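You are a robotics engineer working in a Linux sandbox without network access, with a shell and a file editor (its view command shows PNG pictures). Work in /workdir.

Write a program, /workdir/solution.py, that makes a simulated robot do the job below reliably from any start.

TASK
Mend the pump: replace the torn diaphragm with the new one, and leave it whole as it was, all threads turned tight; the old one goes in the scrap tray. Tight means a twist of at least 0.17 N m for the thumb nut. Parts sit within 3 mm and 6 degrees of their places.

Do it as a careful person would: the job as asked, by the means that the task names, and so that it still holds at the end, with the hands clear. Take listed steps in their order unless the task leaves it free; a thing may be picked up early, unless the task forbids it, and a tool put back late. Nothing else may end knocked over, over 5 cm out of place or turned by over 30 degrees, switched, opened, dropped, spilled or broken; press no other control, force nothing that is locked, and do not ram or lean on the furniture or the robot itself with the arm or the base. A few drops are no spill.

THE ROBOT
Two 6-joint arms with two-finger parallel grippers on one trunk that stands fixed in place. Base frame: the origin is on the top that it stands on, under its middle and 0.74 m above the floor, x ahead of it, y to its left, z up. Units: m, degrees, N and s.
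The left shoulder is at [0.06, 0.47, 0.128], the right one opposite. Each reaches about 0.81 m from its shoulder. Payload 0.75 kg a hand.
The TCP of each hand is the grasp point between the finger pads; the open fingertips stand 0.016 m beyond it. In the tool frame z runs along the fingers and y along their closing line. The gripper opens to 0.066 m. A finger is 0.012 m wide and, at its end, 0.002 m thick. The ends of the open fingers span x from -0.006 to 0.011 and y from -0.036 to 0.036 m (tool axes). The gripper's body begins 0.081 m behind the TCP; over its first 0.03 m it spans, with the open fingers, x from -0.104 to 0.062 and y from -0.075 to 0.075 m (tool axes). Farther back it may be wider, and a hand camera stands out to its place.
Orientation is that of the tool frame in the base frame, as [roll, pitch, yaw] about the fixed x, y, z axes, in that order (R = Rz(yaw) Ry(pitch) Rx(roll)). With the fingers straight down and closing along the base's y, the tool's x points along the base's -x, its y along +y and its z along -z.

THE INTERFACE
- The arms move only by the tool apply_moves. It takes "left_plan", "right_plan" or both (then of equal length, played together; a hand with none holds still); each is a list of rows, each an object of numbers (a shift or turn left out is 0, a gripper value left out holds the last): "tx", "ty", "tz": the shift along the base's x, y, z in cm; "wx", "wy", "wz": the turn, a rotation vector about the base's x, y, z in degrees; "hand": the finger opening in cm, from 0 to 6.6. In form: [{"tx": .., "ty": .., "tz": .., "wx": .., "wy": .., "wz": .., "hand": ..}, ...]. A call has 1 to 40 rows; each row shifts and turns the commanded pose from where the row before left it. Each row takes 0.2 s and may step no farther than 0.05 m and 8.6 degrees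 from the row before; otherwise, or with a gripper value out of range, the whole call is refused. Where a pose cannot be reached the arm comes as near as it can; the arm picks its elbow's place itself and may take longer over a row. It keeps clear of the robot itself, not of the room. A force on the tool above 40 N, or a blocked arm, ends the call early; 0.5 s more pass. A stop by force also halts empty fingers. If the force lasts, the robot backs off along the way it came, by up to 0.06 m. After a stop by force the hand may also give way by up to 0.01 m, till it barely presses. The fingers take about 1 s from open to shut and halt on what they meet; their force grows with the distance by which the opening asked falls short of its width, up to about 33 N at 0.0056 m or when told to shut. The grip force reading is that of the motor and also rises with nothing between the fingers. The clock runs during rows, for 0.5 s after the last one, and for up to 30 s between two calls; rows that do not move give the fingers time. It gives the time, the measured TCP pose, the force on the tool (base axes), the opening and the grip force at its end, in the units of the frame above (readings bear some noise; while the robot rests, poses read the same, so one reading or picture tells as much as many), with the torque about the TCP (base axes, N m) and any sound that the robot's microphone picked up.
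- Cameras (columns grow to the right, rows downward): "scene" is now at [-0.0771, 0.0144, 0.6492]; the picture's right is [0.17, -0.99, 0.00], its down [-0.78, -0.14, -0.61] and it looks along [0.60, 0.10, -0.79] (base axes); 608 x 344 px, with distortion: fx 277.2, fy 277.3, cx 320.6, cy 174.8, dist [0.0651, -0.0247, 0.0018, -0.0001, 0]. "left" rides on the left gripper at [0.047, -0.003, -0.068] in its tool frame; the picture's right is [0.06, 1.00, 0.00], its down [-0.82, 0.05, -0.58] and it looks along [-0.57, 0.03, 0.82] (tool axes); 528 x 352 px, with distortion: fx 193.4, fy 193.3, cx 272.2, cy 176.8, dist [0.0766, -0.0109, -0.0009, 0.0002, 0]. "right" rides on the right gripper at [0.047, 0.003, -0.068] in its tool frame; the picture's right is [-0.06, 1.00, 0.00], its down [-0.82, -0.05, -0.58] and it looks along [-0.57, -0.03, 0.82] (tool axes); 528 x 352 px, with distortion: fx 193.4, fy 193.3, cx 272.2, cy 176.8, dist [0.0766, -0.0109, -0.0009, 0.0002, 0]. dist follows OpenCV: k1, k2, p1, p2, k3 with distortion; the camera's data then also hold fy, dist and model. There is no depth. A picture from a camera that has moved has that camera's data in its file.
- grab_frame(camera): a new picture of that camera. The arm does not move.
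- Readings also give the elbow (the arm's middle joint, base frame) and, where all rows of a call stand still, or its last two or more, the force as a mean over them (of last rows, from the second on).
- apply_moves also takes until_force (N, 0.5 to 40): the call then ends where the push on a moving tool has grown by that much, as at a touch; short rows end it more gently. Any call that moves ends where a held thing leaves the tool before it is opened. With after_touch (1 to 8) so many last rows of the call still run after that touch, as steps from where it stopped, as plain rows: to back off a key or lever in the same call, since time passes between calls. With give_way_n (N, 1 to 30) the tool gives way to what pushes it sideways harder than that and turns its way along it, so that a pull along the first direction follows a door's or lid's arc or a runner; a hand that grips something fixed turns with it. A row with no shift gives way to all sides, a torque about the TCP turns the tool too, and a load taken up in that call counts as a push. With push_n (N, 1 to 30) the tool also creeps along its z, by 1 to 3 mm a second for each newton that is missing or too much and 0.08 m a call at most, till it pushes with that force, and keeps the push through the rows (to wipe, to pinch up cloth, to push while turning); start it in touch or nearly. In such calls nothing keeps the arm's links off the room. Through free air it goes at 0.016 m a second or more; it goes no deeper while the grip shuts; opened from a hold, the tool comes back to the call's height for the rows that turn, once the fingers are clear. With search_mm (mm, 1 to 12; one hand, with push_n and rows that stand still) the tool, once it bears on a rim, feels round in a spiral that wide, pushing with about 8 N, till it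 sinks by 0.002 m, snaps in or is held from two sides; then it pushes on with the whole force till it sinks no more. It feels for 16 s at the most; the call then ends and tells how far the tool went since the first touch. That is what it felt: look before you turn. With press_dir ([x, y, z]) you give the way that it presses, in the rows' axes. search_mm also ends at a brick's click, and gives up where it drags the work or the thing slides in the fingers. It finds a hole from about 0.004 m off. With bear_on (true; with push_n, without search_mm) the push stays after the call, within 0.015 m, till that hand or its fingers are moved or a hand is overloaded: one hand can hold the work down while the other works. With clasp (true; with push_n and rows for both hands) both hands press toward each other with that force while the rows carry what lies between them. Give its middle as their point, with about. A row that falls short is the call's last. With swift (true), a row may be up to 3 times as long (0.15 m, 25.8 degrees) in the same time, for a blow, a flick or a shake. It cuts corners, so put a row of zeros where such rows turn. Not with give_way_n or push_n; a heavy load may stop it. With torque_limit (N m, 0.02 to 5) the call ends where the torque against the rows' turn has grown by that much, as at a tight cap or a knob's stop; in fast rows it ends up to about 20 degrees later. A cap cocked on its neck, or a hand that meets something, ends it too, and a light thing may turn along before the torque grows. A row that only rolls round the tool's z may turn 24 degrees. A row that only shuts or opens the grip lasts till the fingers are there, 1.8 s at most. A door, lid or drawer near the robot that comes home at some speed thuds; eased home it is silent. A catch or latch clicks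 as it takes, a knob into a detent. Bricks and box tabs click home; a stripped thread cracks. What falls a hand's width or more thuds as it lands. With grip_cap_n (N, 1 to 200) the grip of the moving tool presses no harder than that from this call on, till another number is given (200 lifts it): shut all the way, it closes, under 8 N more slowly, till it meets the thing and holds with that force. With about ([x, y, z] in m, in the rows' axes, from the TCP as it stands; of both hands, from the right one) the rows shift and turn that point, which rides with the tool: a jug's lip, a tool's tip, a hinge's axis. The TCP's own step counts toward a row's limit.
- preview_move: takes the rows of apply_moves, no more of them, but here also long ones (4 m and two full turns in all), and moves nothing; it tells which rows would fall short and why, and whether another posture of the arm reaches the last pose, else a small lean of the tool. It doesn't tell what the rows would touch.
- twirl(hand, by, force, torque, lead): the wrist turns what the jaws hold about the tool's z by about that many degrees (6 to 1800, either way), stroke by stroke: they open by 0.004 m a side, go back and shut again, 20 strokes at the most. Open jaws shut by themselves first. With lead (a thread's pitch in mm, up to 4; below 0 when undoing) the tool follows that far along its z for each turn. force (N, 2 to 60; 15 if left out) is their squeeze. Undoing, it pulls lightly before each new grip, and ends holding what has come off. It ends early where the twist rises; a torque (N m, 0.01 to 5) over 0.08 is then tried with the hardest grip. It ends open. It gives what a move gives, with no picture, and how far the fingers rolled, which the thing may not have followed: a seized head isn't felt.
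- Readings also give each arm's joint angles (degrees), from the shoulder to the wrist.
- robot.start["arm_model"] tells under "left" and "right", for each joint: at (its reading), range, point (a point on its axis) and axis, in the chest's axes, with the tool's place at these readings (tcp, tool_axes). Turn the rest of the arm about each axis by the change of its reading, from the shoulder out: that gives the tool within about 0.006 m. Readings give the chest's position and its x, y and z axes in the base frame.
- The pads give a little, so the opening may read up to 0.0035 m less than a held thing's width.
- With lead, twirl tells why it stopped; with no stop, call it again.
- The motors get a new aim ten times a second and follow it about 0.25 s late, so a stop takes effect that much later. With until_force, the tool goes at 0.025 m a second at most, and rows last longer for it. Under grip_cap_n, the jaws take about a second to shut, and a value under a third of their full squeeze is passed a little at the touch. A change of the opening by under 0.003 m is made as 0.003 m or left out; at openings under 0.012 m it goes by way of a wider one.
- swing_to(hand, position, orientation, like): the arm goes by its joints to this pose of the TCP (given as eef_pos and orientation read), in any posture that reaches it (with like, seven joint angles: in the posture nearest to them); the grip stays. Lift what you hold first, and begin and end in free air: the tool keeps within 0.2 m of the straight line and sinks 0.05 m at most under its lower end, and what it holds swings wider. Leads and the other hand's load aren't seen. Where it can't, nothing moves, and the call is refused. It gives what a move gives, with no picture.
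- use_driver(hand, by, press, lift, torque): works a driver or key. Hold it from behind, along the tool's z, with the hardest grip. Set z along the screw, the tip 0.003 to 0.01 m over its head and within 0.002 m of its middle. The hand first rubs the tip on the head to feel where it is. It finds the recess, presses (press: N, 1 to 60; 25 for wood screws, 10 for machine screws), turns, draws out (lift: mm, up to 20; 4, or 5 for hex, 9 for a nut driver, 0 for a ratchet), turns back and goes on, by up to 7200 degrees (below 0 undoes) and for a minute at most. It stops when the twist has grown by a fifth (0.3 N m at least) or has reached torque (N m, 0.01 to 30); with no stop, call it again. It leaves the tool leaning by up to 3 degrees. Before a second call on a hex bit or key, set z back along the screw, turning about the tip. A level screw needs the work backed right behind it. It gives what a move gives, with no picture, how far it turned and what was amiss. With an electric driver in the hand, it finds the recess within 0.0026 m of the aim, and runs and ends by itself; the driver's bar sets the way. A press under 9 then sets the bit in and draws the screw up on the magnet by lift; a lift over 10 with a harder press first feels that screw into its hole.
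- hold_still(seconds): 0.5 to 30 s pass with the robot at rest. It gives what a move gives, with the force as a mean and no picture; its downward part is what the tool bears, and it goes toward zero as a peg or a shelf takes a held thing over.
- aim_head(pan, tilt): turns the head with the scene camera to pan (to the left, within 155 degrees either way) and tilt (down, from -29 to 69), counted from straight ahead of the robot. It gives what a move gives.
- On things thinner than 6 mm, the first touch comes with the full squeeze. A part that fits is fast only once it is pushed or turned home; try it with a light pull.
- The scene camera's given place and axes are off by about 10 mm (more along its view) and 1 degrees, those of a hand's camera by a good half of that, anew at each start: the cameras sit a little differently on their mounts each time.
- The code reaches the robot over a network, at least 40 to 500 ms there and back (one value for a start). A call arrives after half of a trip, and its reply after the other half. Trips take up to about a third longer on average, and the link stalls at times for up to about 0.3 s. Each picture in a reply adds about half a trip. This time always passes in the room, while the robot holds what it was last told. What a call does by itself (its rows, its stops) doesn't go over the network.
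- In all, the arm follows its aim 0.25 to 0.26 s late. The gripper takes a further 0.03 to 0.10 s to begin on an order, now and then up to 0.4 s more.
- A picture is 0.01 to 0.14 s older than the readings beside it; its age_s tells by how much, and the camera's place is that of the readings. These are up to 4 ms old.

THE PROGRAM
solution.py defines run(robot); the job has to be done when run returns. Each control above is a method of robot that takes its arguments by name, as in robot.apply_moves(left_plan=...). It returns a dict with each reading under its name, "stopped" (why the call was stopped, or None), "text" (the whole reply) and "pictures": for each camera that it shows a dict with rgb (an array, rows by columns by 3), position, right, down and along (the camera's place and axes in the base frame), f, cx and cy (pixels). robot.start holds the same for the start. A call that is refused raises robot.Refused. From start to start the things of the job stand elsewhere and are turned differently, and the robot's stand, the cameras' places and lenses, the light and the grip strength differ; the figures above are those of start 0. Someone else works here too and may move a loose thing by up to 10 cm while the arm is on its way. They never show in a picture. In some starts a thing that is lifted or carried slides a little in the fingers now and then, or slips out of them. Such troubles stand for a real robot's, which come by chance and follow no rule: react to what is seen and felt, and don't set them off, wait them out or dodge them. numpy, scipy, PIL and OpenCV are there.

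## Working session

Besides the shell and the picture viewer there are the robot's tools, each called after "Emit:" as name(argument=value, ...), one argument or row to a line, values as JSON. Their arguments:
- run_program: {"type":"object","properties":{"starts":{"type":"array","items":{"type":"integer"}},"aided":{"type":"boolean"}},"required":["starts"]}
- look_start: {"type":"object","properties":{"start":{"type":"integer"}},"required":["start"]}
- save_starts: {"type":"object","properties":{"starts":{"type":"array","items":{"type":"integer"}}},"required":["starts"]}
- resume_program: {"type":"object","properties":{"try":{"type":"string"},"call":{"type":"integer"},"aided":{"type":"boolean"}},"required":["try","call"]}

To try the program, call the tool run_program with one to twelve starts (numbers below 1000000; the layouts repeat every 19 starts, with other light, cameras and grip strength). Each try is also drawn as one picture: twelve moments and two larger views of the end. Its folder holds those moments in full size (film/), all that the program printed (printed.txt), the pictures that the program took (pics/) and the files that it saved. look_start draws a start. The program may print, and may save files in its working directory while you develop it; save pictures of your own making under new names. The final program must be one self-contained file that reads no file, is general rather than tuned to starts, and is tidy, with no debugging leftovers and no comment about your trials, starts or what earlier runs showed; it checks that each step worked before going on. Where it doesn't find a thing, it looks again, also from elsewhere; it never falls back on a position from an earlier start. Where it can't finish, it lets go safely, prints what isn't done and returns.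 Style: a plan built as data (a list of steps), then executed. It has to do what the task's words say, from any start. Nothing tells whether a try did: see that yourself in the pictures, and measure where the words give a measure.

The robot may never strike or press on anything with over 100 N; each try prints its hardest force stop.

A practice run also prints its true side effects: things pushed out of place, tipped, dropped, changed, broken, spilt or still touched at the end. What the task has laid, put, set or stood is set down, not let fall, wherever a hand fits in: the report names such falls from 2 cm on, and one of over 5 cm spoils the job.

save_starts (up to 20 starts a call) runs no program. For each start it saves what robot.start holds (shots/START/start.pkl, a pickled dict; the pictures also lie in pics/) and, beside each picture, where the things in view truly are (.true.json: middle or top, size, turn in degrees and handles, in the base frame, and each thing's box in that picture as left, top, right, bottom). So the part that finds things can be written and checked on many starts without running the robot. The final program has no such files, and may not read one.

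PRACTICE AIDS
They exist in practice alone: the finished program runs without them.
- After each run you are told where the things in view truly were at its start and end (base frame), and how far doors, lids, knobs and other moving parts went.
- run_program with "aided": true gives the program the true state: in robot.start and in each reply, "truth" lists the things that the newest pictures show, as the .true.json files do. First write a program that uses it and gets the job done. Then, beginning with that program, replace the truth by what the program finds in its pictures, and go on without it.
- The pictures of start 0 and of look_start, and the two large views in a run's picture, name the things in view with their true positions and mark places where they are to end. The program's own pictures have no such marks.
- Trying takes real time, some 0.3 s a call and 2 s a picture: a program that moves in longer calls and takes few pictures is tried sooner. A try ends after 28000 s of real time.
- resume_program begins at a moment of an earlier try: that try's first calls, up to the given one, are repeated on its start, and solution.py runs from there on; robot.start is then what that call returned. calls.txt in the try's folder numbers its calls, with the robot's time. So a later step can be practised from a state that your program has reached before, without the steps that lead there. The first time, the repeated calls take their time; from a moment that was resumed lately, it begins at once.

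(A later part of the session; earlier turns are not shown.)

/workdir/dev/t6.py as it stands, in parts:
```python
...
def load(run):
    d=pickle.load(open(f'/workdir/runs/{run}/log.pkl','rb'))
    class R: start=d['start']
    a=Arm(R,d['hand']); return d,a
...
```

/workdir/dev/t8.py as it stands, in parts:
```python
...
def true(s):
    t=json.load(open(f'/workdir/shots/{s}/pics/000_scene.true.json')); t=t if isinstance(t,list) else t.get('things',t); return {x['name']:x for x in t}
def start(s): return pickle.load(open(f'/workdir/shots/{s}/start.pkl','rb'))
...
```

```bash
cd /workdir; cat dev/ba1.py dev/exp.py dev/t6.py dev/t8.py; cat solution.py
```

```text
import pickle,sys
from track import *
np.set_printoptions(precision=4,suppress=True,linewidth=200)
D0=dict(a=.075,b=.055,zp=.012,d=.04,e=.029,zc=.034,c=.023,zb=.074,rm=.017,h=.027,hy=.027,hd=.027,s=.0185,rn=.012,zn=.144,zt=.155,rb=.006,rh=.0027,zd=.098,zh=.110,zht=.138)
def build(D):
    S=Shape()
    S.box('plate',D['a'],D['b'],0,D['zp'],0.001,(30,22,2),use='tb')
    S.box('clamp',D['d'],D['e'],D['zp'],D['zc'],0.002,(16,12,4),crease='b')
    S.cyl('motor',(0,0,(D['zc']+D['zb'])/2),D['rm'],(D['zb']-D['zc'])/2,use='v',side=8)
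    S.box('body',D['c'],D['c'],D['zb'],D['zd'],0.0015,(12,12,5),crease='')
    S.box('dia',D['hd'],D['hd'],D['zd'],D['zh'],0,(14,14,2))
    S.box('head',D['h'],D['hy'],D['zh'],D['zht'],0,(14,14,7),use='tv')
    for s in (-1,1):
        S.cyl('port',(s*.038,0,.124),.006,.011,0,use='')
        S.cyl('nut',(s*D['s'],s*D['s'],(D['zn']+D['zt'])/2),D['rn'],(D['zt']-D['zn'])/2)
        S.cyl('boss',(s*D['s'],s*D['s'],(D['zn']+.138)/2),D['rb'],(D['zn']-.138)/2,use='v',side=2)
        S.ring('hole',(s*D['s'],s*D['s'],D['zt']),D['rh'],EYE3[2],12)
    return S
def fmask(pic):
    m=np.zeros(pic['rgb'].shape[:2],np.uint8)
    cv2.fillPoly(m,[np.array([(208,132),(211,158),(130,352),(0,352),(0,176)]),np.array([(336,138),(331,162),(402,352),(528,352),(528,195)])],1)
    return m
if __name__=='__main__':
    L=pickle.load(open('/workdir/runs/004_start0/log.pkl','rb'))['log'][:19]
    Tp=frame([.152,.095,0],rz(45)); S=build(D0); Ts=[]
    rng=np.random.default_rng(0)
    for k,l in enumerate(L):
        pic=l['pic']; best=None
        for j in range(12):
            x=np.array([-.005,.002,-.002,-.013,-.015,.008])+(rng.normal(size=6)*[.002,.003,.003,.015,.015,.015] if j else 0)
            T,q,I=fit(pic,S,inv(cam_frame(pic)@twist(x))@Tp,mask=fmask(pic),reaches=(8,6,4,3,2,1.5,1.5))
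            if best is None or q>best[1]: best=(T,q,I)
        Ts.append(best[0]); x=untwist(inv(cam_frame(pic))@Tp@inv(best[0])); print(k,round(best[1],2),x[:3]*1e3,np.degrees(x[3:]))
    D=dict(D0); free=[k for k in D if k not in('hd','zh')]
    for it in range(6):
        S=build(D); Sd=[build({**D,k:D[k]+1e-4}) for k in free]; Hh=np.eye(len(free))/.002**2; bb=np.zeros(len(free)); infos=[]
        for k,l in enumerate(L):
            pic=l['pic']; T,q,I=fit(pic,S,Ts[k],mask=fmask(pic),reaches=(2.5,2,2)); Ts[k]=T; infos.append(I)
            eye=inv(T)[:3,3]; P=S.outline(eye)[0][I['idx']]; uv=project(pic,carry(T,P))
            J=np.stack([((project(pic,carry(T@twist(e*1e-4),P))-uv)*I['nrm']).sum(1)*1e4 for e in np.eye(6)],1)
            K=np.stack([((project(pic,carry(T,s.outline(eye)[0][I['idx']]))-uv)*I['nrm']).sum(1)*1e4 for s in Sd],1)
            w=I['w'][:,None]; K=K-J@np.linalg.solve(J.T@(J*w),J.T@(K*w)); Hh+=K.T@(K*w); bb+=K.T@(I['r']*w[:,0])
        dx=np.linalg.solve(Hh,bb)
        for k,v in zip(free,dx): D[k]+=v
    print({k:round(v*1e3,2) for k,v in D.items()})
    nm=np.concatenate([np.array(S.names)[I['ids']] for I in infos]); r=np.concatenate([I['r']*I['br'] for I in infos]); g=np.concatenate([I['g'] for I in infos])
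    for n in sorted(set(nm)):
        m=nm==n; print(n,m.sum(),'inl %.2f'%np.mean((abs(r[m])<.8)&(g[m]>4)),'bias %.2f mad %.2f g %.0f'%(np.median(r[m]),np.median(abs(r[m])),np.median(g[m])))
    pickle.dump((D,Ts),open('ba1.pkl','wb'))
    cv2.imwrite('/tmp/m.png',np.vstack([np.hstack([draw(L[k]['pic'],[infos[k]],3,(180,0,356,260)) for k in row]) for row in ((1,2,3),(9,13,15))]))
from arm import *
import pickle
from ba1 import build,D0
np.set_printoptions(precision=2,suppress=True,linewidth=200)
D=dict(D0,a=.0745,b=.0545,zc=.036,c=.024,zb=.074,zh=.1087,e=.0295,zt=.1545); FULL=build(D)
def truth(r,name): return [t for t in r['truth'] if t['name']==name]
def show(a,tag,T=None):
    r=a.reply; h=a.hand; P=a.pose
    extra=[l for l in r['text'].split('\n') if not l.startswith(('stops so','left','right','chest','head pan','time_s'))]
    print(tag,'t',r['time_s'],'p',P[:3,3]*1e3,'' if T is None else a.miss(T),'F',a.force,'M',a.torque,'gap',a.gap,r[h+'_gripper_force'],r['stopped'] or '',extra or '')
def setup(robot):
    st=robot.start; t=truth(st,'valve head')[0]; c=np.array(t['centre'])*[1,1,0]
    h='left' if c[1]>0 else 'right'; sg=1 if h=='left' else -1
    a=Arm(robot,h); a.rebase(); C=Calib(a,[c[0],c[1],np.radians(t['yaw'])]); sh=np.array([.06,sg*.47,0]); az=np.degrees(np.arctan2(*(c-sh)[1::-1]))
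    for k,(yaw,back,z) in enumerate(((0,.03,.24),(60,.03,.2),(-40,.04,.2),(0,.05,.19))):
        y=az+yaw*sg; d=np.array([np.cos(np.radians(y)),np.sin(np.radians(y)),0])
        T=frame(c-d*back+[0,0,z],down(y)); a.move(T,still=2); pic=a.shot('cal')
        if k==0: print('fingers',C.see_fingers(pic))
        print('pump',C.see_pump(pic,FULL)[1],a.miss(T),np.degrees(a.dq),a.dc[:3]*1e3)
    return a,C,az
def save(a,C): pickle.dump(dict(log=a.log,trace=a.trace,start=a.robot.start,x=C.x,p0=C.p0,hand=a.hand,s=a.s,P=a.P,qc=a.qc,way=a.way,views=C.views,fing=C.fing),open('log.pkl','wb'))
def restore(robot,path):
    d=pickle.load(open(path,'rb')); cur=robot.start
    class R: start=d['start']
    a=Arm(R,d['hand']); a.robot=robot; C=Calib(a,d['p0']); C.x=d['x']; C.views=d['views']; C.fing=d['fing']; C.solve(); a.read(cur)
    if len(d['s'])==12: a.s=d['s']; a.P=d['P']; a.qc=d['qc']; a.way=d['way']
    return a,C
def tr(a,name,shot=None):
    if shot is not None: a.shot(shot)
    print('    ',name,[(t['centre'],t['yaw'],t['tilt']) for t in truth(a.log[-1],name)])
def hand_yaw(a): return np.degrees(np.arctan2(-a.pose[1,0],-a.pose[0,0]))
def go(a,T,tag='',settle=False,**kw):
    a.move(T,still=2,**kw)
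    if settle: a.settle(T)
    if tag: show(a,tag,T)
def raw(a,rows,**kw):
    r=a.robot.apply_moves(**{a.hand+'_plan':rows},**kw); a.read(r); return r
def roll_rows(a,deg,step=23.5):
    z=a.chain.fk(a.qc)[:3,2]; n=int(np.ceil(abs(deg)/step)); w=z*deg/n
    return [dict(wx=w[0],wy=w[1],wz=w[2]) for _ in range(n)]

def roll(a,to,base=None):
    base=a.qc if base is None else base; d=np.radians(to)-a.qc[5]; n=int(np.ceil(abs(d)/np.radians(23.5))); q0=a.qc[5]
    return a.rows([np.r_[base[:5],q0+d*(k+1)/n] for k in range(n)])
def still(n,hand=None): return [dict(tx=0.0) if hand is None else dict(hand=hand*100) for _ in range(n)]
def turned(a,p,yaw,**kw):
    go(a,frame(p,down(yaw)),**kw)
from parts import *
def multi(pic,S,T,mask,n=12,s=(.002,.03),others=(),**kw):
    rng=np.random.default_rng(0)
    return max((fit(pic,S,T@twist(np.r_[rng.normal(size=3)*s[0],0,0,rng.normal()*s[1]]*(j>0)),others,mask,**kw) for j in range(n)),key=lambda r:r[1])
MM=np.r_[[1e3]*3,[57.3]*3]
def locate(a,S,pose,tag='',s=(.002,.03),sigma=(.005,.01),others=()):
    pic=a.shot(tag); T,q,I=multi(pic,S,inv(a.cam)@pose,a.mask(pic),s=s,sigma=sigma,others=[(o,inv(a.cam)@To) for o,To in others]); W=a.cam@T
    print('   ',tag,'q %.2f'%q,'diff',apart(W,pose)*MM); return W
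def yaw_of(T): return np.degrees(np.arctan2(T[1,0],T[0,0]))
def upright(T): return frame(T[:3,3],rz(yaw_of(T)))
from exp import *
def load(run):
    d=pickle.load(open(f'/workdir/runs/{run}/log.pkl','rb'))
    class R: start=d['start']
    a=Arm(R,d['hand']); return d,a
def at(a,l):
    a.q=l['q']; a.dq=l['dq']; a.dc=l['dc']; a.gap=l['gap']; return l['pic']
def rect(pic,T,z,half=.032,n=640):
    u=(np.arange(n)+.5)/n*2*half-half; X,Y=np.meshgrid(u,-u)
    uv=project(pic,carry(T,np.stack([X,Y,np.full_like(X,z)],-1))).astype(np.float32)
    im=cv2.remap((255*(pic['rgb'][:,:,::-1]/255.)**.6).astype(np.uint8),uv[...,0],uv[...,1],cv2.INTER_CUBIC)
    for k in range(-30,31,5):
        p=int((k*1e-3+half)/2/half*n); im[p,::4]=(0,0,255); im[::4,p]=(0,0,255)
    return im
def best(pic,S,T,mask,n=20,s=(.003,.03),**kw):
    rng=np.random.default_rng(0)
    return max((fit(pic,S,T@twist(np.r_[rng.normal(size=3)*s[0],0,0,rng.normal()*s[1]]*(j>0)),mask=mask,**kw) for j in range(n)),key=lambda r:r[1])
if __name__=='__main__':
    d,a=load('014_start0'); L=d['log']; print([(i,l['tag']) for i,l in enumerate(L)]); out=[]
    for i,name,h,pose in ((25,'new',.012,frame([.237,-.078,0],rz(163))),(2,'head',.028,frame([.165,.29,0],rz(45))),(1,'head',.028,frame([.165,.29,0],rz(45))),(11,'torn',.012,frame([.152,.096,.110],rz(45)))):
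        pic=at(a,L[i]); S=Shape().box('b',.027,.027,0,h,use='t')
        T,q,I=best(pic,S,inv(a.cam)@pose,a.mask(pic),sigma=(.005,.01)); print(name,q,untwist(inv(pose)@a.cam@T)*np.r_[[1e3]*3,[57.3]*3])
        out.append(rect(pic,T,h))
    cv2.imwrite('/tmp/m.png',np.vstack([np.hstack(out[:2]),np.hstack(out[2:])]))
from exp import *
import json
def true(s):
    t=json.load(open(f'/workdir/shots/{s}/pics/000_scene.true.json')); t=t if isinstance(t,list) else t.get('things',t); return {x['name']:x for x in t}
def start(s): return pickle.load(open(f'/workdir/shots/{s}/start.pkl','rb'))
if __name__=='__main__':
  ims=[]
  for s in (3,5,8,14):
    pic=start(s)['pictures']['scene']; t=true(s)['repair leaflet']; print(t)
    T=inv(cam_frame(pic))@frame([*t['centre'][:2],0],rz(t['yaw'])); im=cv2.resize(pic['rgb'][:,:,::-1],None,fx=2.5,fy=2.5,interpolation=cv2.INTER_CUBIC)
    hx,hy,h=t['size'][0]/2,t['size'][1]/2,t['size'][2]
    for sg in (-1,1):
      for z in (0,h):
        for sy in (-1,1):
            u=(project(pic,carry(T,np.array([sg*hx,sy*hy,z])))+.5)*2.5; cv2.circle(im,tuple(u.astype(int)),4,(0,0,255) if sy<0 else (255,0,0),-1)
    ims.append(im[:600,:900] if s in (3,8) else im[:600,400:1300])
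  cv2.imwrite('/tmp/m.png',np.vstack([np.hstack(ims[:2]),np.hstack(ims[2:4])]))
import sys; sys.path.insert(0,'/workdir/dev')
from exp import *
def prev(a,poses):
    rows=[]; T=a.chain.fk(a.qc)
    for N in poses:
        e=apart(N,T); T=N; rows.append(dict(zip(('tx','ty','tz','wx','wy','wz'),np.r_[e[:3]*100,np.degrees(e[3:])].tolist())))
    return a.robot.preview_move(**{a.hand+'_plan':rows})
def run(robot):
    a=Arm(robot,'right'); a.rebase()
    import re
    for z in (-.06,-.03,0,.04,.08,.12,.16,.2,.24):
        o=[]
        way=[frame([.25,-.2,.2],down(45)),frame([.25,-.1,.2],down(120)),frame([.2,0,z+.0],down(180))]
        if z>=0:
          r=prev(a,way+[frame([s,0,z],down(180)) for s in np.arange(.18,-.06,-.007)]); m=re.search(r'row (\d+)',r['text']); o.append(m and round(.18-.007*(int(m[1])-4)-.108,3))
          for x in (0.02,-.01,-.04,-.07,-.1,-.13):
            way=[frame([.25,-.2,.2],down(45)),frame([x,-.2,z],down(90))]
            r=prev(a,way+[frame([x,-s,z],down(90)) for s in np.arange(.19,.05,-.005)]); m=re.search(r'row (\d+)',r['text']); o.append(m and round(.19-.005*(int(m[1])-3)-.108,3))
          print(z,o)
```

View /workdir/start0/pics/000_scene.png

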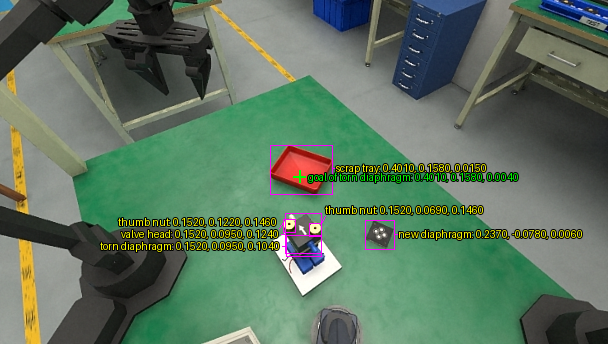

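```bash
cd /workdir; cat shots/0/pics/000_scene.true.json | head -c 4000; echo; python -c "
import pickle
s=pickle.load(open('shots/0/start.pkl','rb'))
for k,v in s.items():
    if k not in('pictures',): print(k, str(v)[:1500])
print({k:(v if k!='rgb' else v.shape) for k,v in s['pictures']['scene'].items()})
"; ls shots; python -c "import numpy,scipy,cv2;print(numpy.__version__,scipy.__version__,cv2.__version__)"
```

```text
{"time_s": 0.0, "things": [{"name": "new diaphragm", "centre": [0.237, -0.078, 0.006], "size": [0.054, 0.054, 0.012], "yaw": 163.0, "tilt": 0, "foot_top_z": [0.0, 0.012], "box": [365, 220, 394, 249]}, {"name": "valve head", "centre": [0.152, 0.095, 0.124], "size": [0.098, 0.054, 0.028], "yaw": 45.0, "tilt": 0, "foot_top_z": [0.11, 0.138], "box": [285, 213, 321, 253]}, {"name": "thumb nut", "centre": [0.152, 0.069, 0.146], "size": [0.024, 0.023, 0.017], "yaw": 45.0, "tilt": 0, "foot_top_z": [0.138, 0.155], "box": [309, 223, 321, 236]}, {"name": "thumb nut", "centre": [0.152, 0.122, 0.146], "size": [0.024, 0.023, 0.017], "yaw": 45.0, "tilt": 0, "foot_top_z": [0.138, 0.155], "box": [283, 219, 295, 232]}, {"name": "torn diaphragm", "centre": [0.152, 0.095, 0.104], "size": [0.054, 0.054, 0.012], "yaw": 45.0, "tilt": 0, "foot_top_z": [0.098, 0.11], "box": [286, 235, 321, 256]}, {"name": "mend scrap", "top": [0.401, 0.158, 0.004], "size": [0.144, 0.114], "yaw": 76.0}, {"name": "scrap tray", "centre": [0.401, 0.158, 0.015], "size": [0.15, 0.12, 0.03], "yaw": 76.0, "tilt": 0, "foot_top_z": [0.0, 0.03], "box": [270, 145, 332, 194]}]}
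stopped None
text time_s: 0.0
left_eef_pos: [0.2896, 0.3357, 0.3452]
left_orientation: [179.7, -0.4, 180.0]
left_force: [0.6, -1.1, -0.8]
left_torque: [-0.01, -0.01, -0.01]
left_finger_gap: 0.0661
left_gripper_force: 0.0
left_joint angles: [30.4, -13.2, 0.0, 81.4, 0.0, 112.3, 30.3]
left_elbow: [0.0509, 0.4752, 0.4337]
right_eef_pos: [0.3006, -0.4699, 0.3261]
right_orientation: [179.9, -0.4, 179.9]
right_force: [0.1, 0.2, 0.3]
right_torque: [-0.02, -0.01, 0.0]
right_finger_gap: 0.0661
right_gripper_force: 0.1
right_joint angles: [0.0, -19.2, 0.0, 90.8, 0.1, 108.9, 0.1]
right_elbow: [0.0169, -0.47, 0.4312]
chest position: [0.0001, 0.0001, 0.1282]
chest axes: [[1.0, 0.0, 0.0], [0.0, 1.0, 0.0], [0.0, 0.0, 1.0]]
head pan, tilt: [9.9, 52.2]
time_s 0.0
left_eef_pos [0.2896, 0.3357, 0.3452]
left_orientation [179.7, -0.4, 180.0]
left_force [0.6, -1.1, -0.8]
left_torque [-0.01, -0.01, -0.01]
left_finger_gap 0.0661
left_gripper_force 0.0
left_joint angles [30.4, -13.2, 0.0, 81.4, 0.0, 112.3, 30.3]
left_elbow [0.0509, 0.4752, 0.4337]
right_eef_pos [0.3006, -0.4699, 0.3261]
right_orientation [179.9, -0.4, 179.9]
right_force [0.1, 0.2, 0.3]
right_torque [-0.02, -0.01, 0.0]
right_finger_gap 0.0661
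right_gripper_force 0.1
right_joint angles [0.0, -19.2, 0.0, 90.8, 0.1, 108.9, 0.1]
right_elbow [0.0169, -0.47, 0.4312]
chest position [0.0001, 0.0001, 0.1282]
chest axes [[1.0, 0.0, 0.0], [0.0, 1.0, 0.0], [0.0, 0.0, 1.0]]
head pan, tilt [9.9, 52.2]
arm_model {'left': {'at': [30.37, -13.21, 0.01, 81.41, -0.04, 112.34, 30.32], 'range': [[-175.0, 175.0], [-104.0, 70.0], [0.0, 0.0], [2.0, 178.0], [-175.0, 175.0], [-105.0, 126.0], [-175.0, 175.0]], 'point': [[0.06, 0.47, -0.048], [0.06, 0.47, 0.0], [0.06, 0.47, 0.0], [0.0509, 0.4754, 0.3057], [0.2111, 0.3815, 0.38], [0.2912, 0.3345, 0.4172], [0.2904, 0.3351, 0.3124]], 'axis': [[0.0, 0.0, -1.0], [0.5056, 0.8628, 0.0], [0.0, 0.0, 0.0], [0.5056, 0.8628, 0.0], [-0.801, 0.4694, -0.3715], [0.5054, 0.8629, 0.0006], [0.0077, -0.0052, 1.0]], 'slides': [False, False, False, False, False, False, False], 'tcp': [0.2897, 0.3356, 0.2174], 'tool_axes': [[-1.0, -0.0002, 0.0069], [-0.0001, 1.0, 0.0052], [-0.0069, 0.0052, -1.0]]}, 'right': {'at': [-0.01, -19.24, 0.0, 90.78, 0.06, 108.86, 0.05], 'range': [[-175.0, 175.0], [-104.0, 70.0], [0.0, 0.0], [2.0, 178.0], [-175.0, 175.0], [-105.0, 126.0], [-175.0, 175.0]], 'point': [[0.06, -0.47, -0.048], [0.06, -0.47, 0.0], [0.06, -0.47, 0.0], [0.0174, -0.47, 0.3029], [0.2071, -0.47, 0.3662], [0.3019, -0.47, 0.3979], [0.3012, -0.4699, 0.2932]], 'axis': [[0.0, 0.0, 1.0], [0.0001, 1.0, 0.0], [0.0, 0.0, 0.0], [0.0001, 1.0, 0.0], [0.9485, -0.0001, 0.3167], [-0.0002, 1.0, 0.0009], [-0.0069, 0.0009, -1.0]], 'slides': [False, False, False, False, False, False, False], 'tcp': [0.3006, -0.4698, 0.1982], 'tool_axes': [[-1.0, 0.0015, 0.0061], [0.0016, 1.0, 0.0009], [-0.0061, 0.0009, -1.0]]}}
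{'position': array([-0.0771,  0.0144,  0.6492]), 'right': array([ 0.1711, -0.9853,  0.    ]), 'down': array([-0.7786, -0.1352, -0.6128]), 'along': array([ 0.6037,  0.1048, -0.7903]), 'f': 277.2, 'cx': 320.6, 'cy': 174.8, 'fy': 277.3, 'dist': array([ 0.0651, -0.0247,  0.0018, -0.0001,  0.    ]), 'model': 'radial', 'age_s': 0.034, 'rgb': (344, 608, 3)}
0
1
10
11
12
13
14
15
16
17
18
2
3
5
6
7
8
9
2.3.5 1.16.1 4.12.0
```

```bash
cd /workdir; cat mont.py; python mont.py /tmp/m.png 3 1 $(for s in 0 1 3 5 7 8 9 11 12 14 16 17; do echo shots/$s/pics/000_scene.png; done)
```

```text
import sys,cv2,numpy as np
# usage: mont.py out cols scale files...
out,cols,sc=sys.argv[1],int(sys.argv[2]),float(sys.argv[3])
ims=[]
for f in sys.argv[4:]:
    im=cv2.imread(f); im=cv2.resize(im,None,fx=sc,fy=sc,interpolation=cv2.INTER_CUBIC if sc>1 else cv2.INTER_AREA)
    cv2.putText(im,f.split('/')[-1][:-4],(5,15),0,0.5,(0,0,255),1); ims.append(im)
H=max(i.shape[0] for i in ims);W=max(i.shape[1] for i in ims)
rows=(len(ims)+cols-1)//cols
g=np.zeros((H*rows,W*cols,3),np.uint8)
for k,i in enumerate(ims): g[k//cols*H:k//cols*H+i.shape[0],k%cols*W:k%cols*W+i.shape[1]]=i
cv2.imwrite(out,g)
```

View /tmp/m.png

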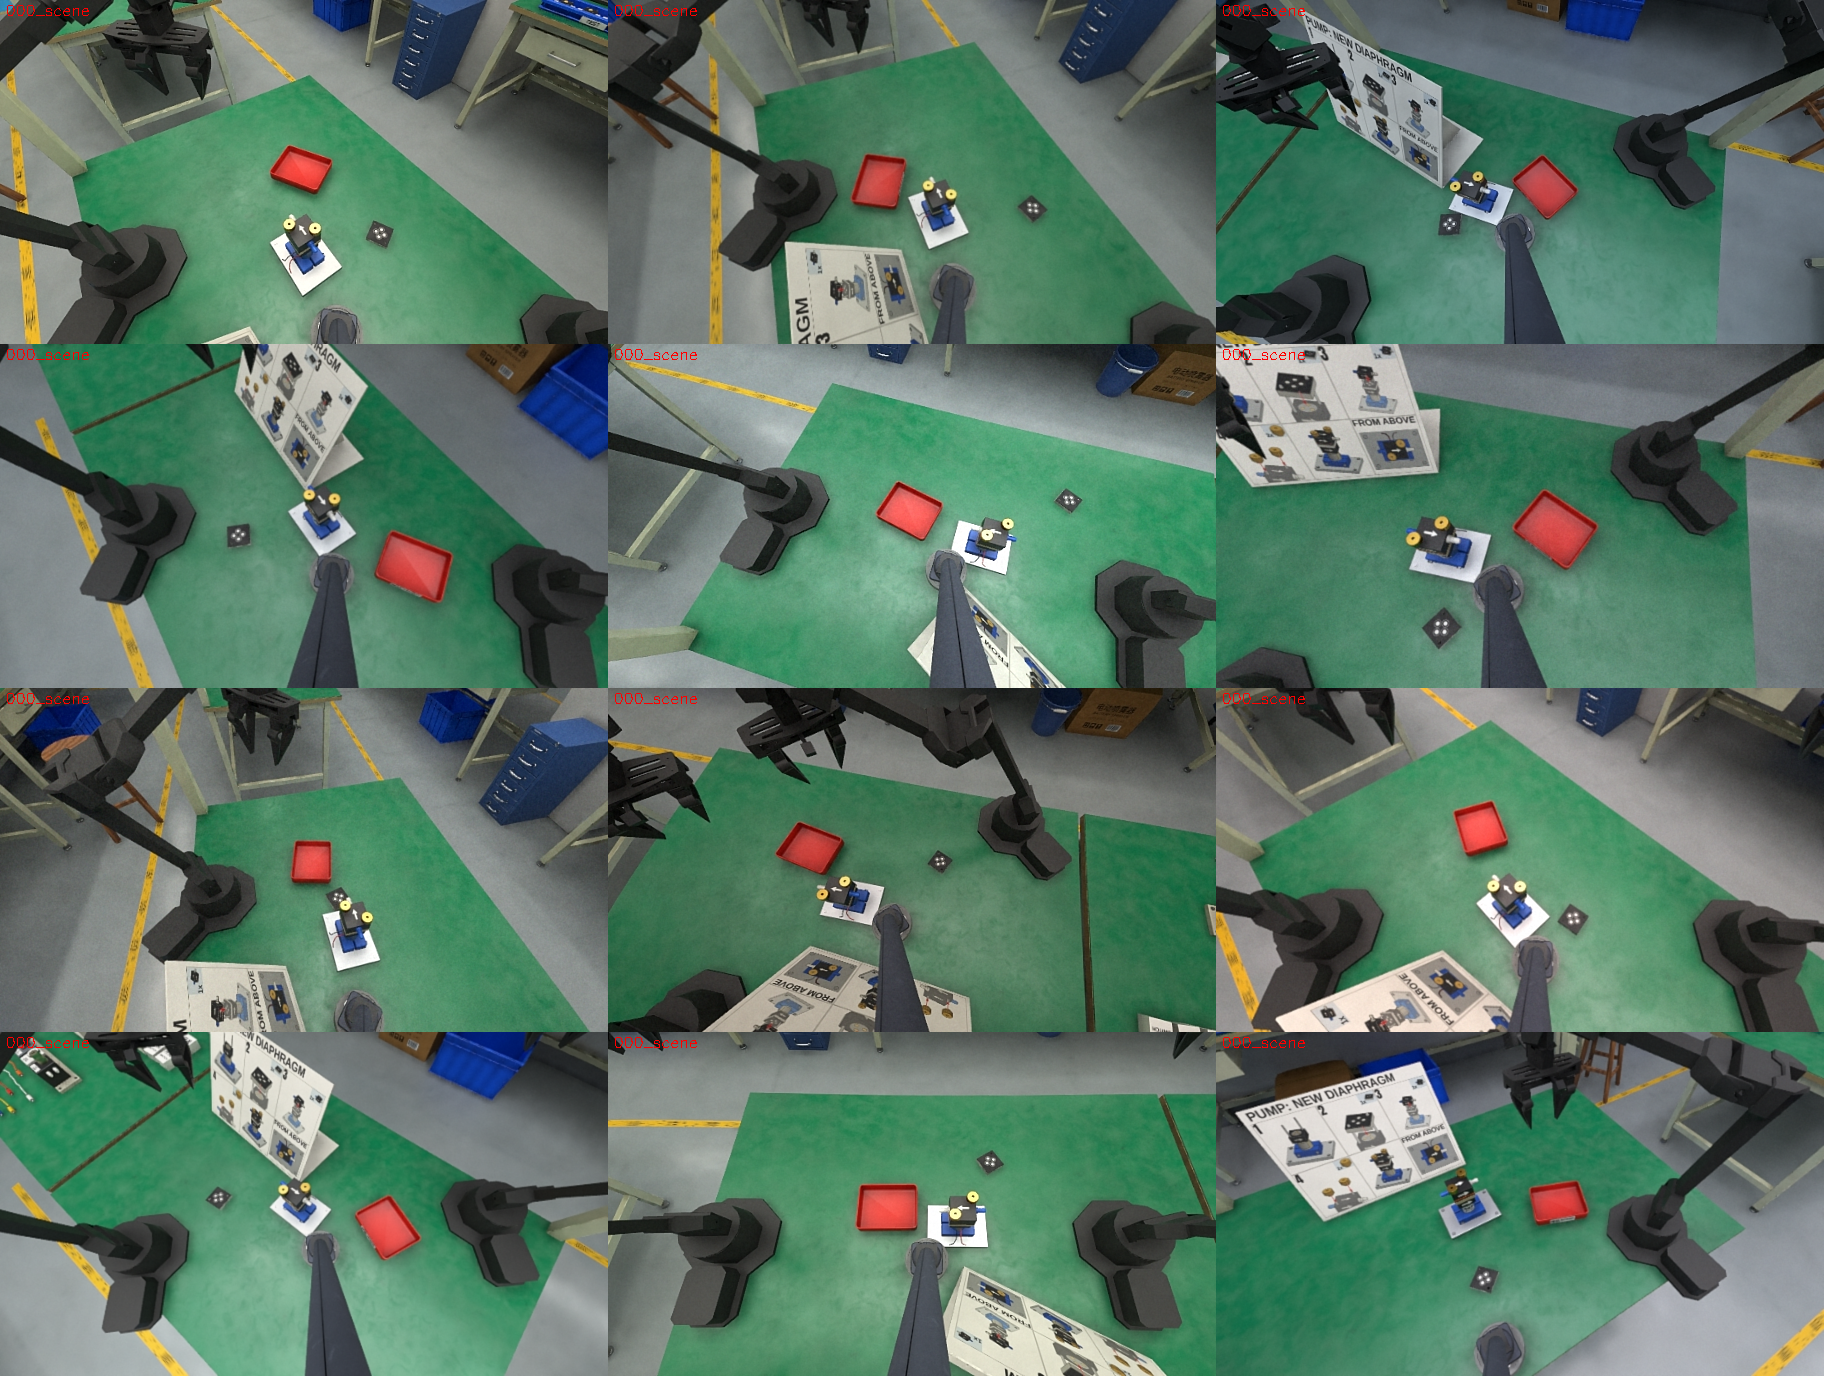

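```bash
cd /workdir/dev; cat > t9.py <<'E'
from t8 import *
S=[0,1,2,3,5,6,7,8,9,10,11,12,13,14,15,16,17,18]
for s in S:
    st=start(s); o=[]
    for c in ('scene','left','right'):
        im=cv2.GaussianBlur(st['pictures'][c]['rgb'].astype(np.float32),(0,0),.8); L=np.log(im+8); u=L[...,0]-L[...,1]; v=L[...,2]-L[...,1]; l=L.mean(2)
        g=(u<-.2)&(v<-.08); n=(abs(u)<.2)&(abs(v)<.2)&(l>4.3)
        o.append('%s g%.2f u%s v%s l%s n(%.2f %.2f %.1f)'%(c[0],g.mean(),*[np.percentile(x[g],[10,50,95]).round(2) if g.any() else '-' for x in (u,v,l)],np.median(u[n]),np.median(v[n]),np.median(l[n])))
    print(s,' | '.join(o[:2]))
    print('    ',{k:(v.get('centre'),v.get('yaw')) for k,v in true(s).items() if k not in('thumb nut','mend scrap','torn diaphragm')})
E
python t9.py; cd ..; python mont.py /tmp/m.png 4 0.9 $(ls runs/014_start0/pics/*.png | sed -n '1,32p' | awk 'NR%2==0')
```

```text
0 s g0.36 u[-0.84 -0.53 -0.29] v[-0.4  -0.31 -0.2 ] l[4.49 4.76 4.98] n(-0.03 -0.04 4.9) | l g0.49 u[-1.01 -0.58 -0.29] v[-0.4  -0.29 -0.18] l[4.59 4.89 5.17] n(-0.05 -0.02 5.1)
     {'new diaphragm': ([0.237, -0.078, 0.006], 163.0), 'valve head': ([0.152, 0.095, 0.124], 45.0), 'scrap tray': ([0.401, 0.158, 0.015], 76.0)}
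1 s g0.32 u[-0.79 -0.58 -0.32] v[-0.36 -0.31 -0.21] l[4.4  4.57 4.78] n(-0.05 -0.02 4.9) | l g0.51 u[-0.83 -0.58 -0.3 ] v[-0.37 -0.29 -0.18] l[4.64 4.87 5.03] n(-0.05 -0.02 5.1)
     {'new diaphragm': ([0.266, -0.128, 0.006], -29.0), 'valve head': ([0.152, 0.095, 0.124], 45.0), 'scrap tray': ([0.18, 0.277, 0.015], 15.0)}
2 s g0.35 u[-0.75 -0.53 -0.29] v[-0.38 -0.32 -0.23] l[4.43 4.59 4.8 ] n(-0.01 -0.05 4.8) | l g0.44 u[-0.8  -0.54 -0.27] v[-0.36 -0.29 -0.18] l[4.67 4.92 5.12] n(-0.00 -0.01 5.0)
     {'new diaphragm': ([0.284, -0.072, 0.006], 11.0), 'valve head': ([0.152, 0.095, 0.124], 45.0), 'scrap tray': ([0.365, 0.251, 0.015], 26.0)}
3 s g0.43 u[-1.05 -0.65 -0.38] v[-0.3  -0.21 -0.1 ] l[4.24 4.51 4.89] n(-0.10 0.07 4.8) | l g0.32 u[-0.99 -0.65 -0.38] v[-0.28 -0.2  -0.09] l[4.38 4.65 4.95] n(-0.05 0.03 5.3)
     {'new diaphragm': ([0.104, 0.146, 0.006], 156.0), 'valve head': ([0.131, 0.046, 0.124], -135.0), 'repair leaflet': ([0.441, 0.163, 0.133], -149.0)}
5 s g0.44 u[-1.07 -0.59 -0.35] v[-0.37 -0.27 -0.17] l[4.23 4.53 4.86] n(-0.06 0.02 4.9) | l g0.42 u[-1.08 -0.65 -0.34] v[-0.36 -0.27 -0.14] l[4.48 4.79 5.14] n(-0.02 -0.02 5.5)
     {'new diaphragm': ([0.061, 0.242, 0.006], -70.0), 'valve head': ([0.131, 0.046, 0.124], -135.0), 'repair leaflet': ([0.432, 0.177, 0.133], -137.0)}
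6 s g0.37 u[-0.83 -0.63 -0.33] v[-0.32 -0.27 -0.16] l[4.51 4.66 4.87] n(-0.05 0.02 4.9) | l g0.43 u[-0.92 -0.61 -0.31] v[-0.36 -0.27 -0.16] l[4.58 4.85 5.07] n(-0.04 0.00 5.0)
     {'new diaphragm': ([0.114, -0.035, 0.006], 14.0), 'valve head': ([0.152, 0.095, 0.124], 45.0), 'scrap tray': ([0.263, 0.371, 0.015], 71.0)}
7 s g0.45 u[-0.85 -0.61 -0.32] v[-0.35 -0.28 -0.16] l[4.62 4.81 5.05] n(-0.07 -0.01 5.0) | l g0.29 u[-0.75 -0.44 -0.26] v[-0.3  -0.21 -0.16] l[4.66 4.97 5.13] n(-0.06 0.00 5.1)
     {'new diaphragm': ([0.295, -0.285, 0.006], 62.0), 'valve head': ([0.09, -0.075, 0.124], 90.0)}
8 s g0.50 u[-0.86 -0.56 -0.34] v[-0.32 -0.24 -0.15] l[4.35 4.6  4.85] n(-0.04 0.03 4.9) | l g0.48 u[-0.92 -0.6  -0.31] v[-0.33 -0.26 -0.14] l[4.35 4.62 4.89] n(-0.00 -0.02 5.3)
     {'new diaphragm': ([0.004, 0.13, 0.006], -78.0), 'valve head': ([0.131, 0.046, 0.124], -135.0), 'repair leaflet': ([0.509, 0.125, 0.133], -118.0)}
9 s g0.27 u[-0.82 -0.61 -0.29] v[-0.37 -0.32 -0.19] l[4.51 4.66 4.86] n(-0.04 -0.02 4.9) | l g0.40 u[-0.88 -0.6  -0.3 ] v[-0.37 -0.29 -0.17] l[4.55 4.74 4.97] n(-0.04 -0.01 5.0)
     {'new diaphragm': ([0.234, 0.174, 0.006], -29.0), 'valve head': ([0.152, 0.095, 0.124], 45.0), 'scrap tray': ([0.303, 0.307, 0.015], 30.0)}
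10 s g0.23 u[-0.79 -0.56 -0.27] v[-0.33 -0.27 -0.15] l[4.45 4.65 4.91] n(-0.02 0.02 4.8) | l g0.51 u[-0.92 -0.58 -0.27] v[-0.4  -0.31 -0.19] l[4.43 4.78 4.99] n(-0.03 -0.03 4.9)
     {'new diaphragm': ([0.192, -0.14, 0.006], -63.0), 'valve head': ([0.152, 0.095, 0.124], 45.0), 'scrap tray': ([0.351, 0.267, 0.015], 18.0)}
11 s g0.52 u[-0.87 -0.55 -0.3 ] v[-0.4  -0.32 -0.22] l[4.29 4.5  4.76] n(-0.01 -0.04 4.8) | l g0.43 u[-0.83 -0.54 -0.28] v[-0.4  -0.33 -0.22] l[4.54 4.76 4.99] n(-0.01 -0.05 4.9)
     {'new diaphragm': ([0.08, -0.207, 0.006], -69.0), 'valve head': ([0.117, 0.06, 0.124], 45.0), 'scrap tray': ([0.322, 0.09, 0.015], 35.0)}
12 s g0.37 u[-0.74 -0.5  -0.26] v[-0.36 -0.29 -0.19] l[4.57 4.77 5.01] n(0.02 -0.01 4.9) | l g0.46 u[-0.82 -0.55 -0.25] v[-0.38 -0.31 -0.19] l[4.65 4.88 5.11] n(0.00 -0.03 5.0)
     {'new diaphragm': ([0.1, -0.087, 0.006], 55.0), 'valve head': ([0.117, 0.06, 0.124], 45.0), 'scrap tray': ([0.354, 0.168, 0.015], 22.0)}
13 s g0.46 u[-0.88 -0.58 -0.35] v[-0.3  -0.22 -0.12] l[4.35 4.61 4.94] n(-0.10 0.05 4.9) | l g0.50 u[-1.02 -0.63 -0.26] v[-0.35 -0.26 -0.13] l[4.35 4.71 5.01] n(-0.05 0.03 4.9)
     {'new diaphragm': ([0.121, -0.243, 0.006], -147.0), 'valve head': ([0.117, 0.06, 0.124], 45.0), 'scrap tray': ([0.191, 0.243, 0.015], 50.0)}
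14 s g0.44 u[-1.06 -0.62 -0.33] v[-0.39 -0.3  -0.18] l[4.38 4.65 5.05] n(-0.05 -0.00 5.0) | l g0.38 u[-0.96 -0.5  -0.25] v[-0.36 -0.23 -0.14] l[4.04 4.69 4.97] n(-0.01 -0.04 5.3)
     {'new diaphragm': ([0.194, 0.287, 0.006], 51.0), 'valve head': ([0.131, 0.046, 0.124], -135.0), 'repair leaflet': ([0.435, 0.112, 0.133], -139.0)}
15 s g0.36 u[-0.8  -0.51 -0.28] v[-0.38 -0.29 -0.2 ] l[4.64 4.87 5.1 ] n(-0.02 -0.03 4.9) | l g0.50 u[-0.84 -0.59 -0.25] v[-0.37 -0.3  -0.2 ] l[4.62 4.93 5.11] n(-0.05 -0.04 5.1)
     {'new diaphragm': ([0.112, -0.061, 0.006], -49.0), 'valve head': ([0.117, 0.06, 0.124], 45.0), 'scrap tray': ([0.363, 0.161, 0.015], 41.0)}
16 s g0.48 u[-0.87 -0.61 -0.32] v[-0.39 -0.33 -0.22] l[4.48 4.67 4.92] n(-0.05 -0.04 4.9) | l g0.29 u[-0.89 -0.55 -0.35] v[-0.35 -0.25 -0.17] l[4.61 4.89 5.06] n(-0.11 -0.01 5.1)
     {'new diaphragm': ([0.276, -0.174, 0.006], 122.0), 'valve head': ([0.09, -0.075, 0.124], 90.0)}
17 s g0.41 u[-1.12 -0.8  -0.36] v[-0.36 -0.31 -0.16] l[4.32 4.51 4.89] n(-0.02 0.03 5.0) | l g0.47 u[-0.95 -0.56 -0.28] v[-0.33 -0.22 -0.12] l[4.3  4.77 5.04] n(-0.03 -0.00 4.9)
     {'new diaphragm': ([0.159, -0.031, 0.006], -47.0), 'valve head': ([0.36, -0.075, 0.124], -90.0), 'scrap tray': ([0.254, -0.308, 0.015], -110.0), 'spare switch box': ([0.598, 0.759, 0.016], -94.0)}
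18 s g0.24 u[-0.89 -0.66 -0.39] v[-0.28 -0.22 -0.11] l[4.6  4.75 4.94] n(-0.14 0.04 4.9) | l g0.50 u[-0.85 -0.61 -0.26] v[-0.33 -0.26 -0.14] l[4.64 4.86 5.12] n(-0.06 0.00 5.1)
     {'new diaphragm': ([0.233, -0.119, 0.006], -122.0), 'valve head': ([0.117, 0.06, 0.124], 45.0), 'scrap tray': ([0.383, 0.136, 0.015], 68.0)}
```

View /tmp/m.png

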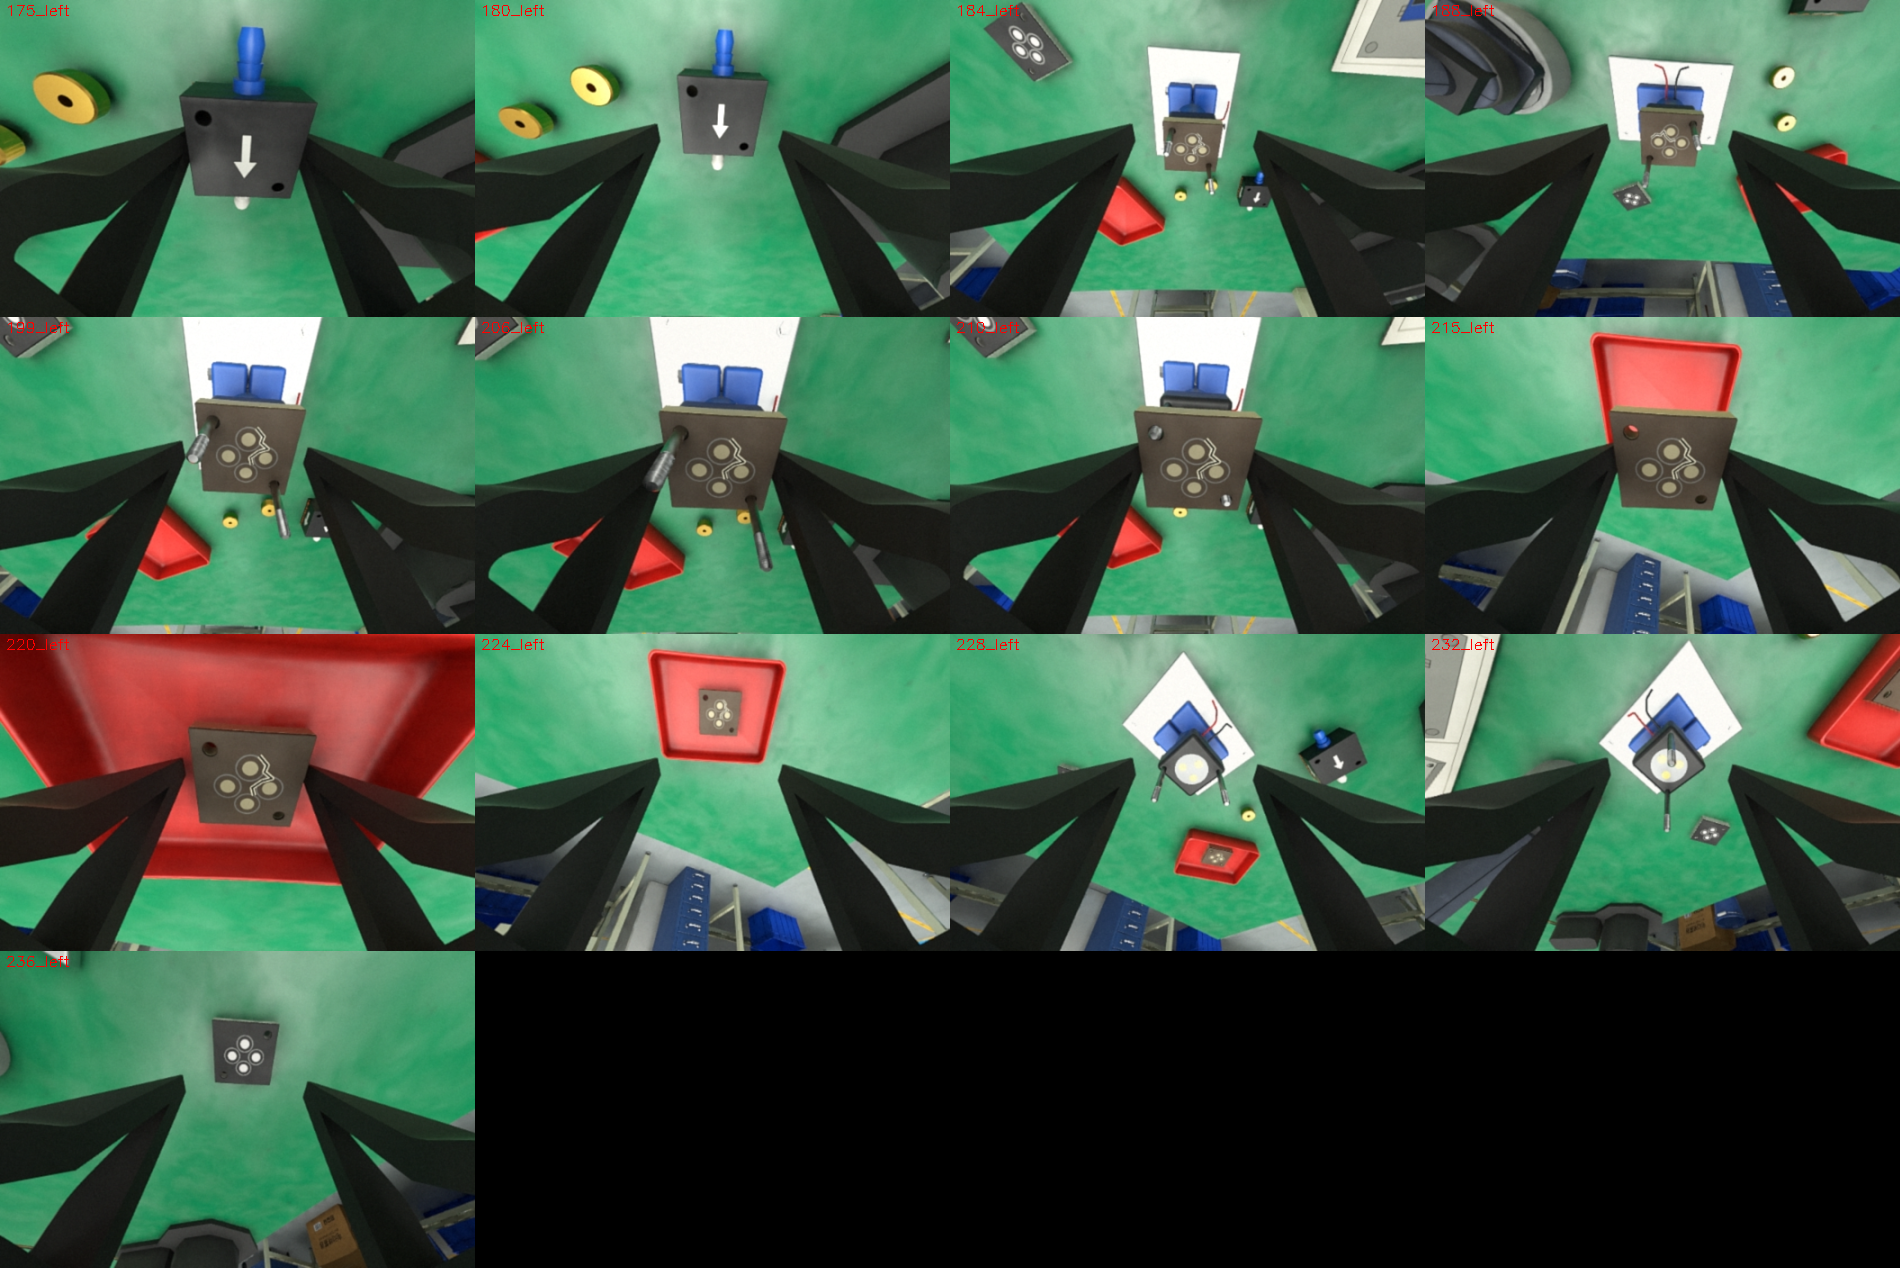

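```bash
cd /workdir; cat > solution.py <<'E'
import pickle
def run(robot):
    L=[]
    for pan in (0,70,140,-70,-140):
        robot.aim_head(pan=pan,tilt=62); r=robot.grab_frame(camera='scene'); L.append((r['pictures']['scene'],r.get('truth')))
    pickle.dump((robot.start,L),open('scan.pkl','wb'))
E
```

```text
(no output)
```

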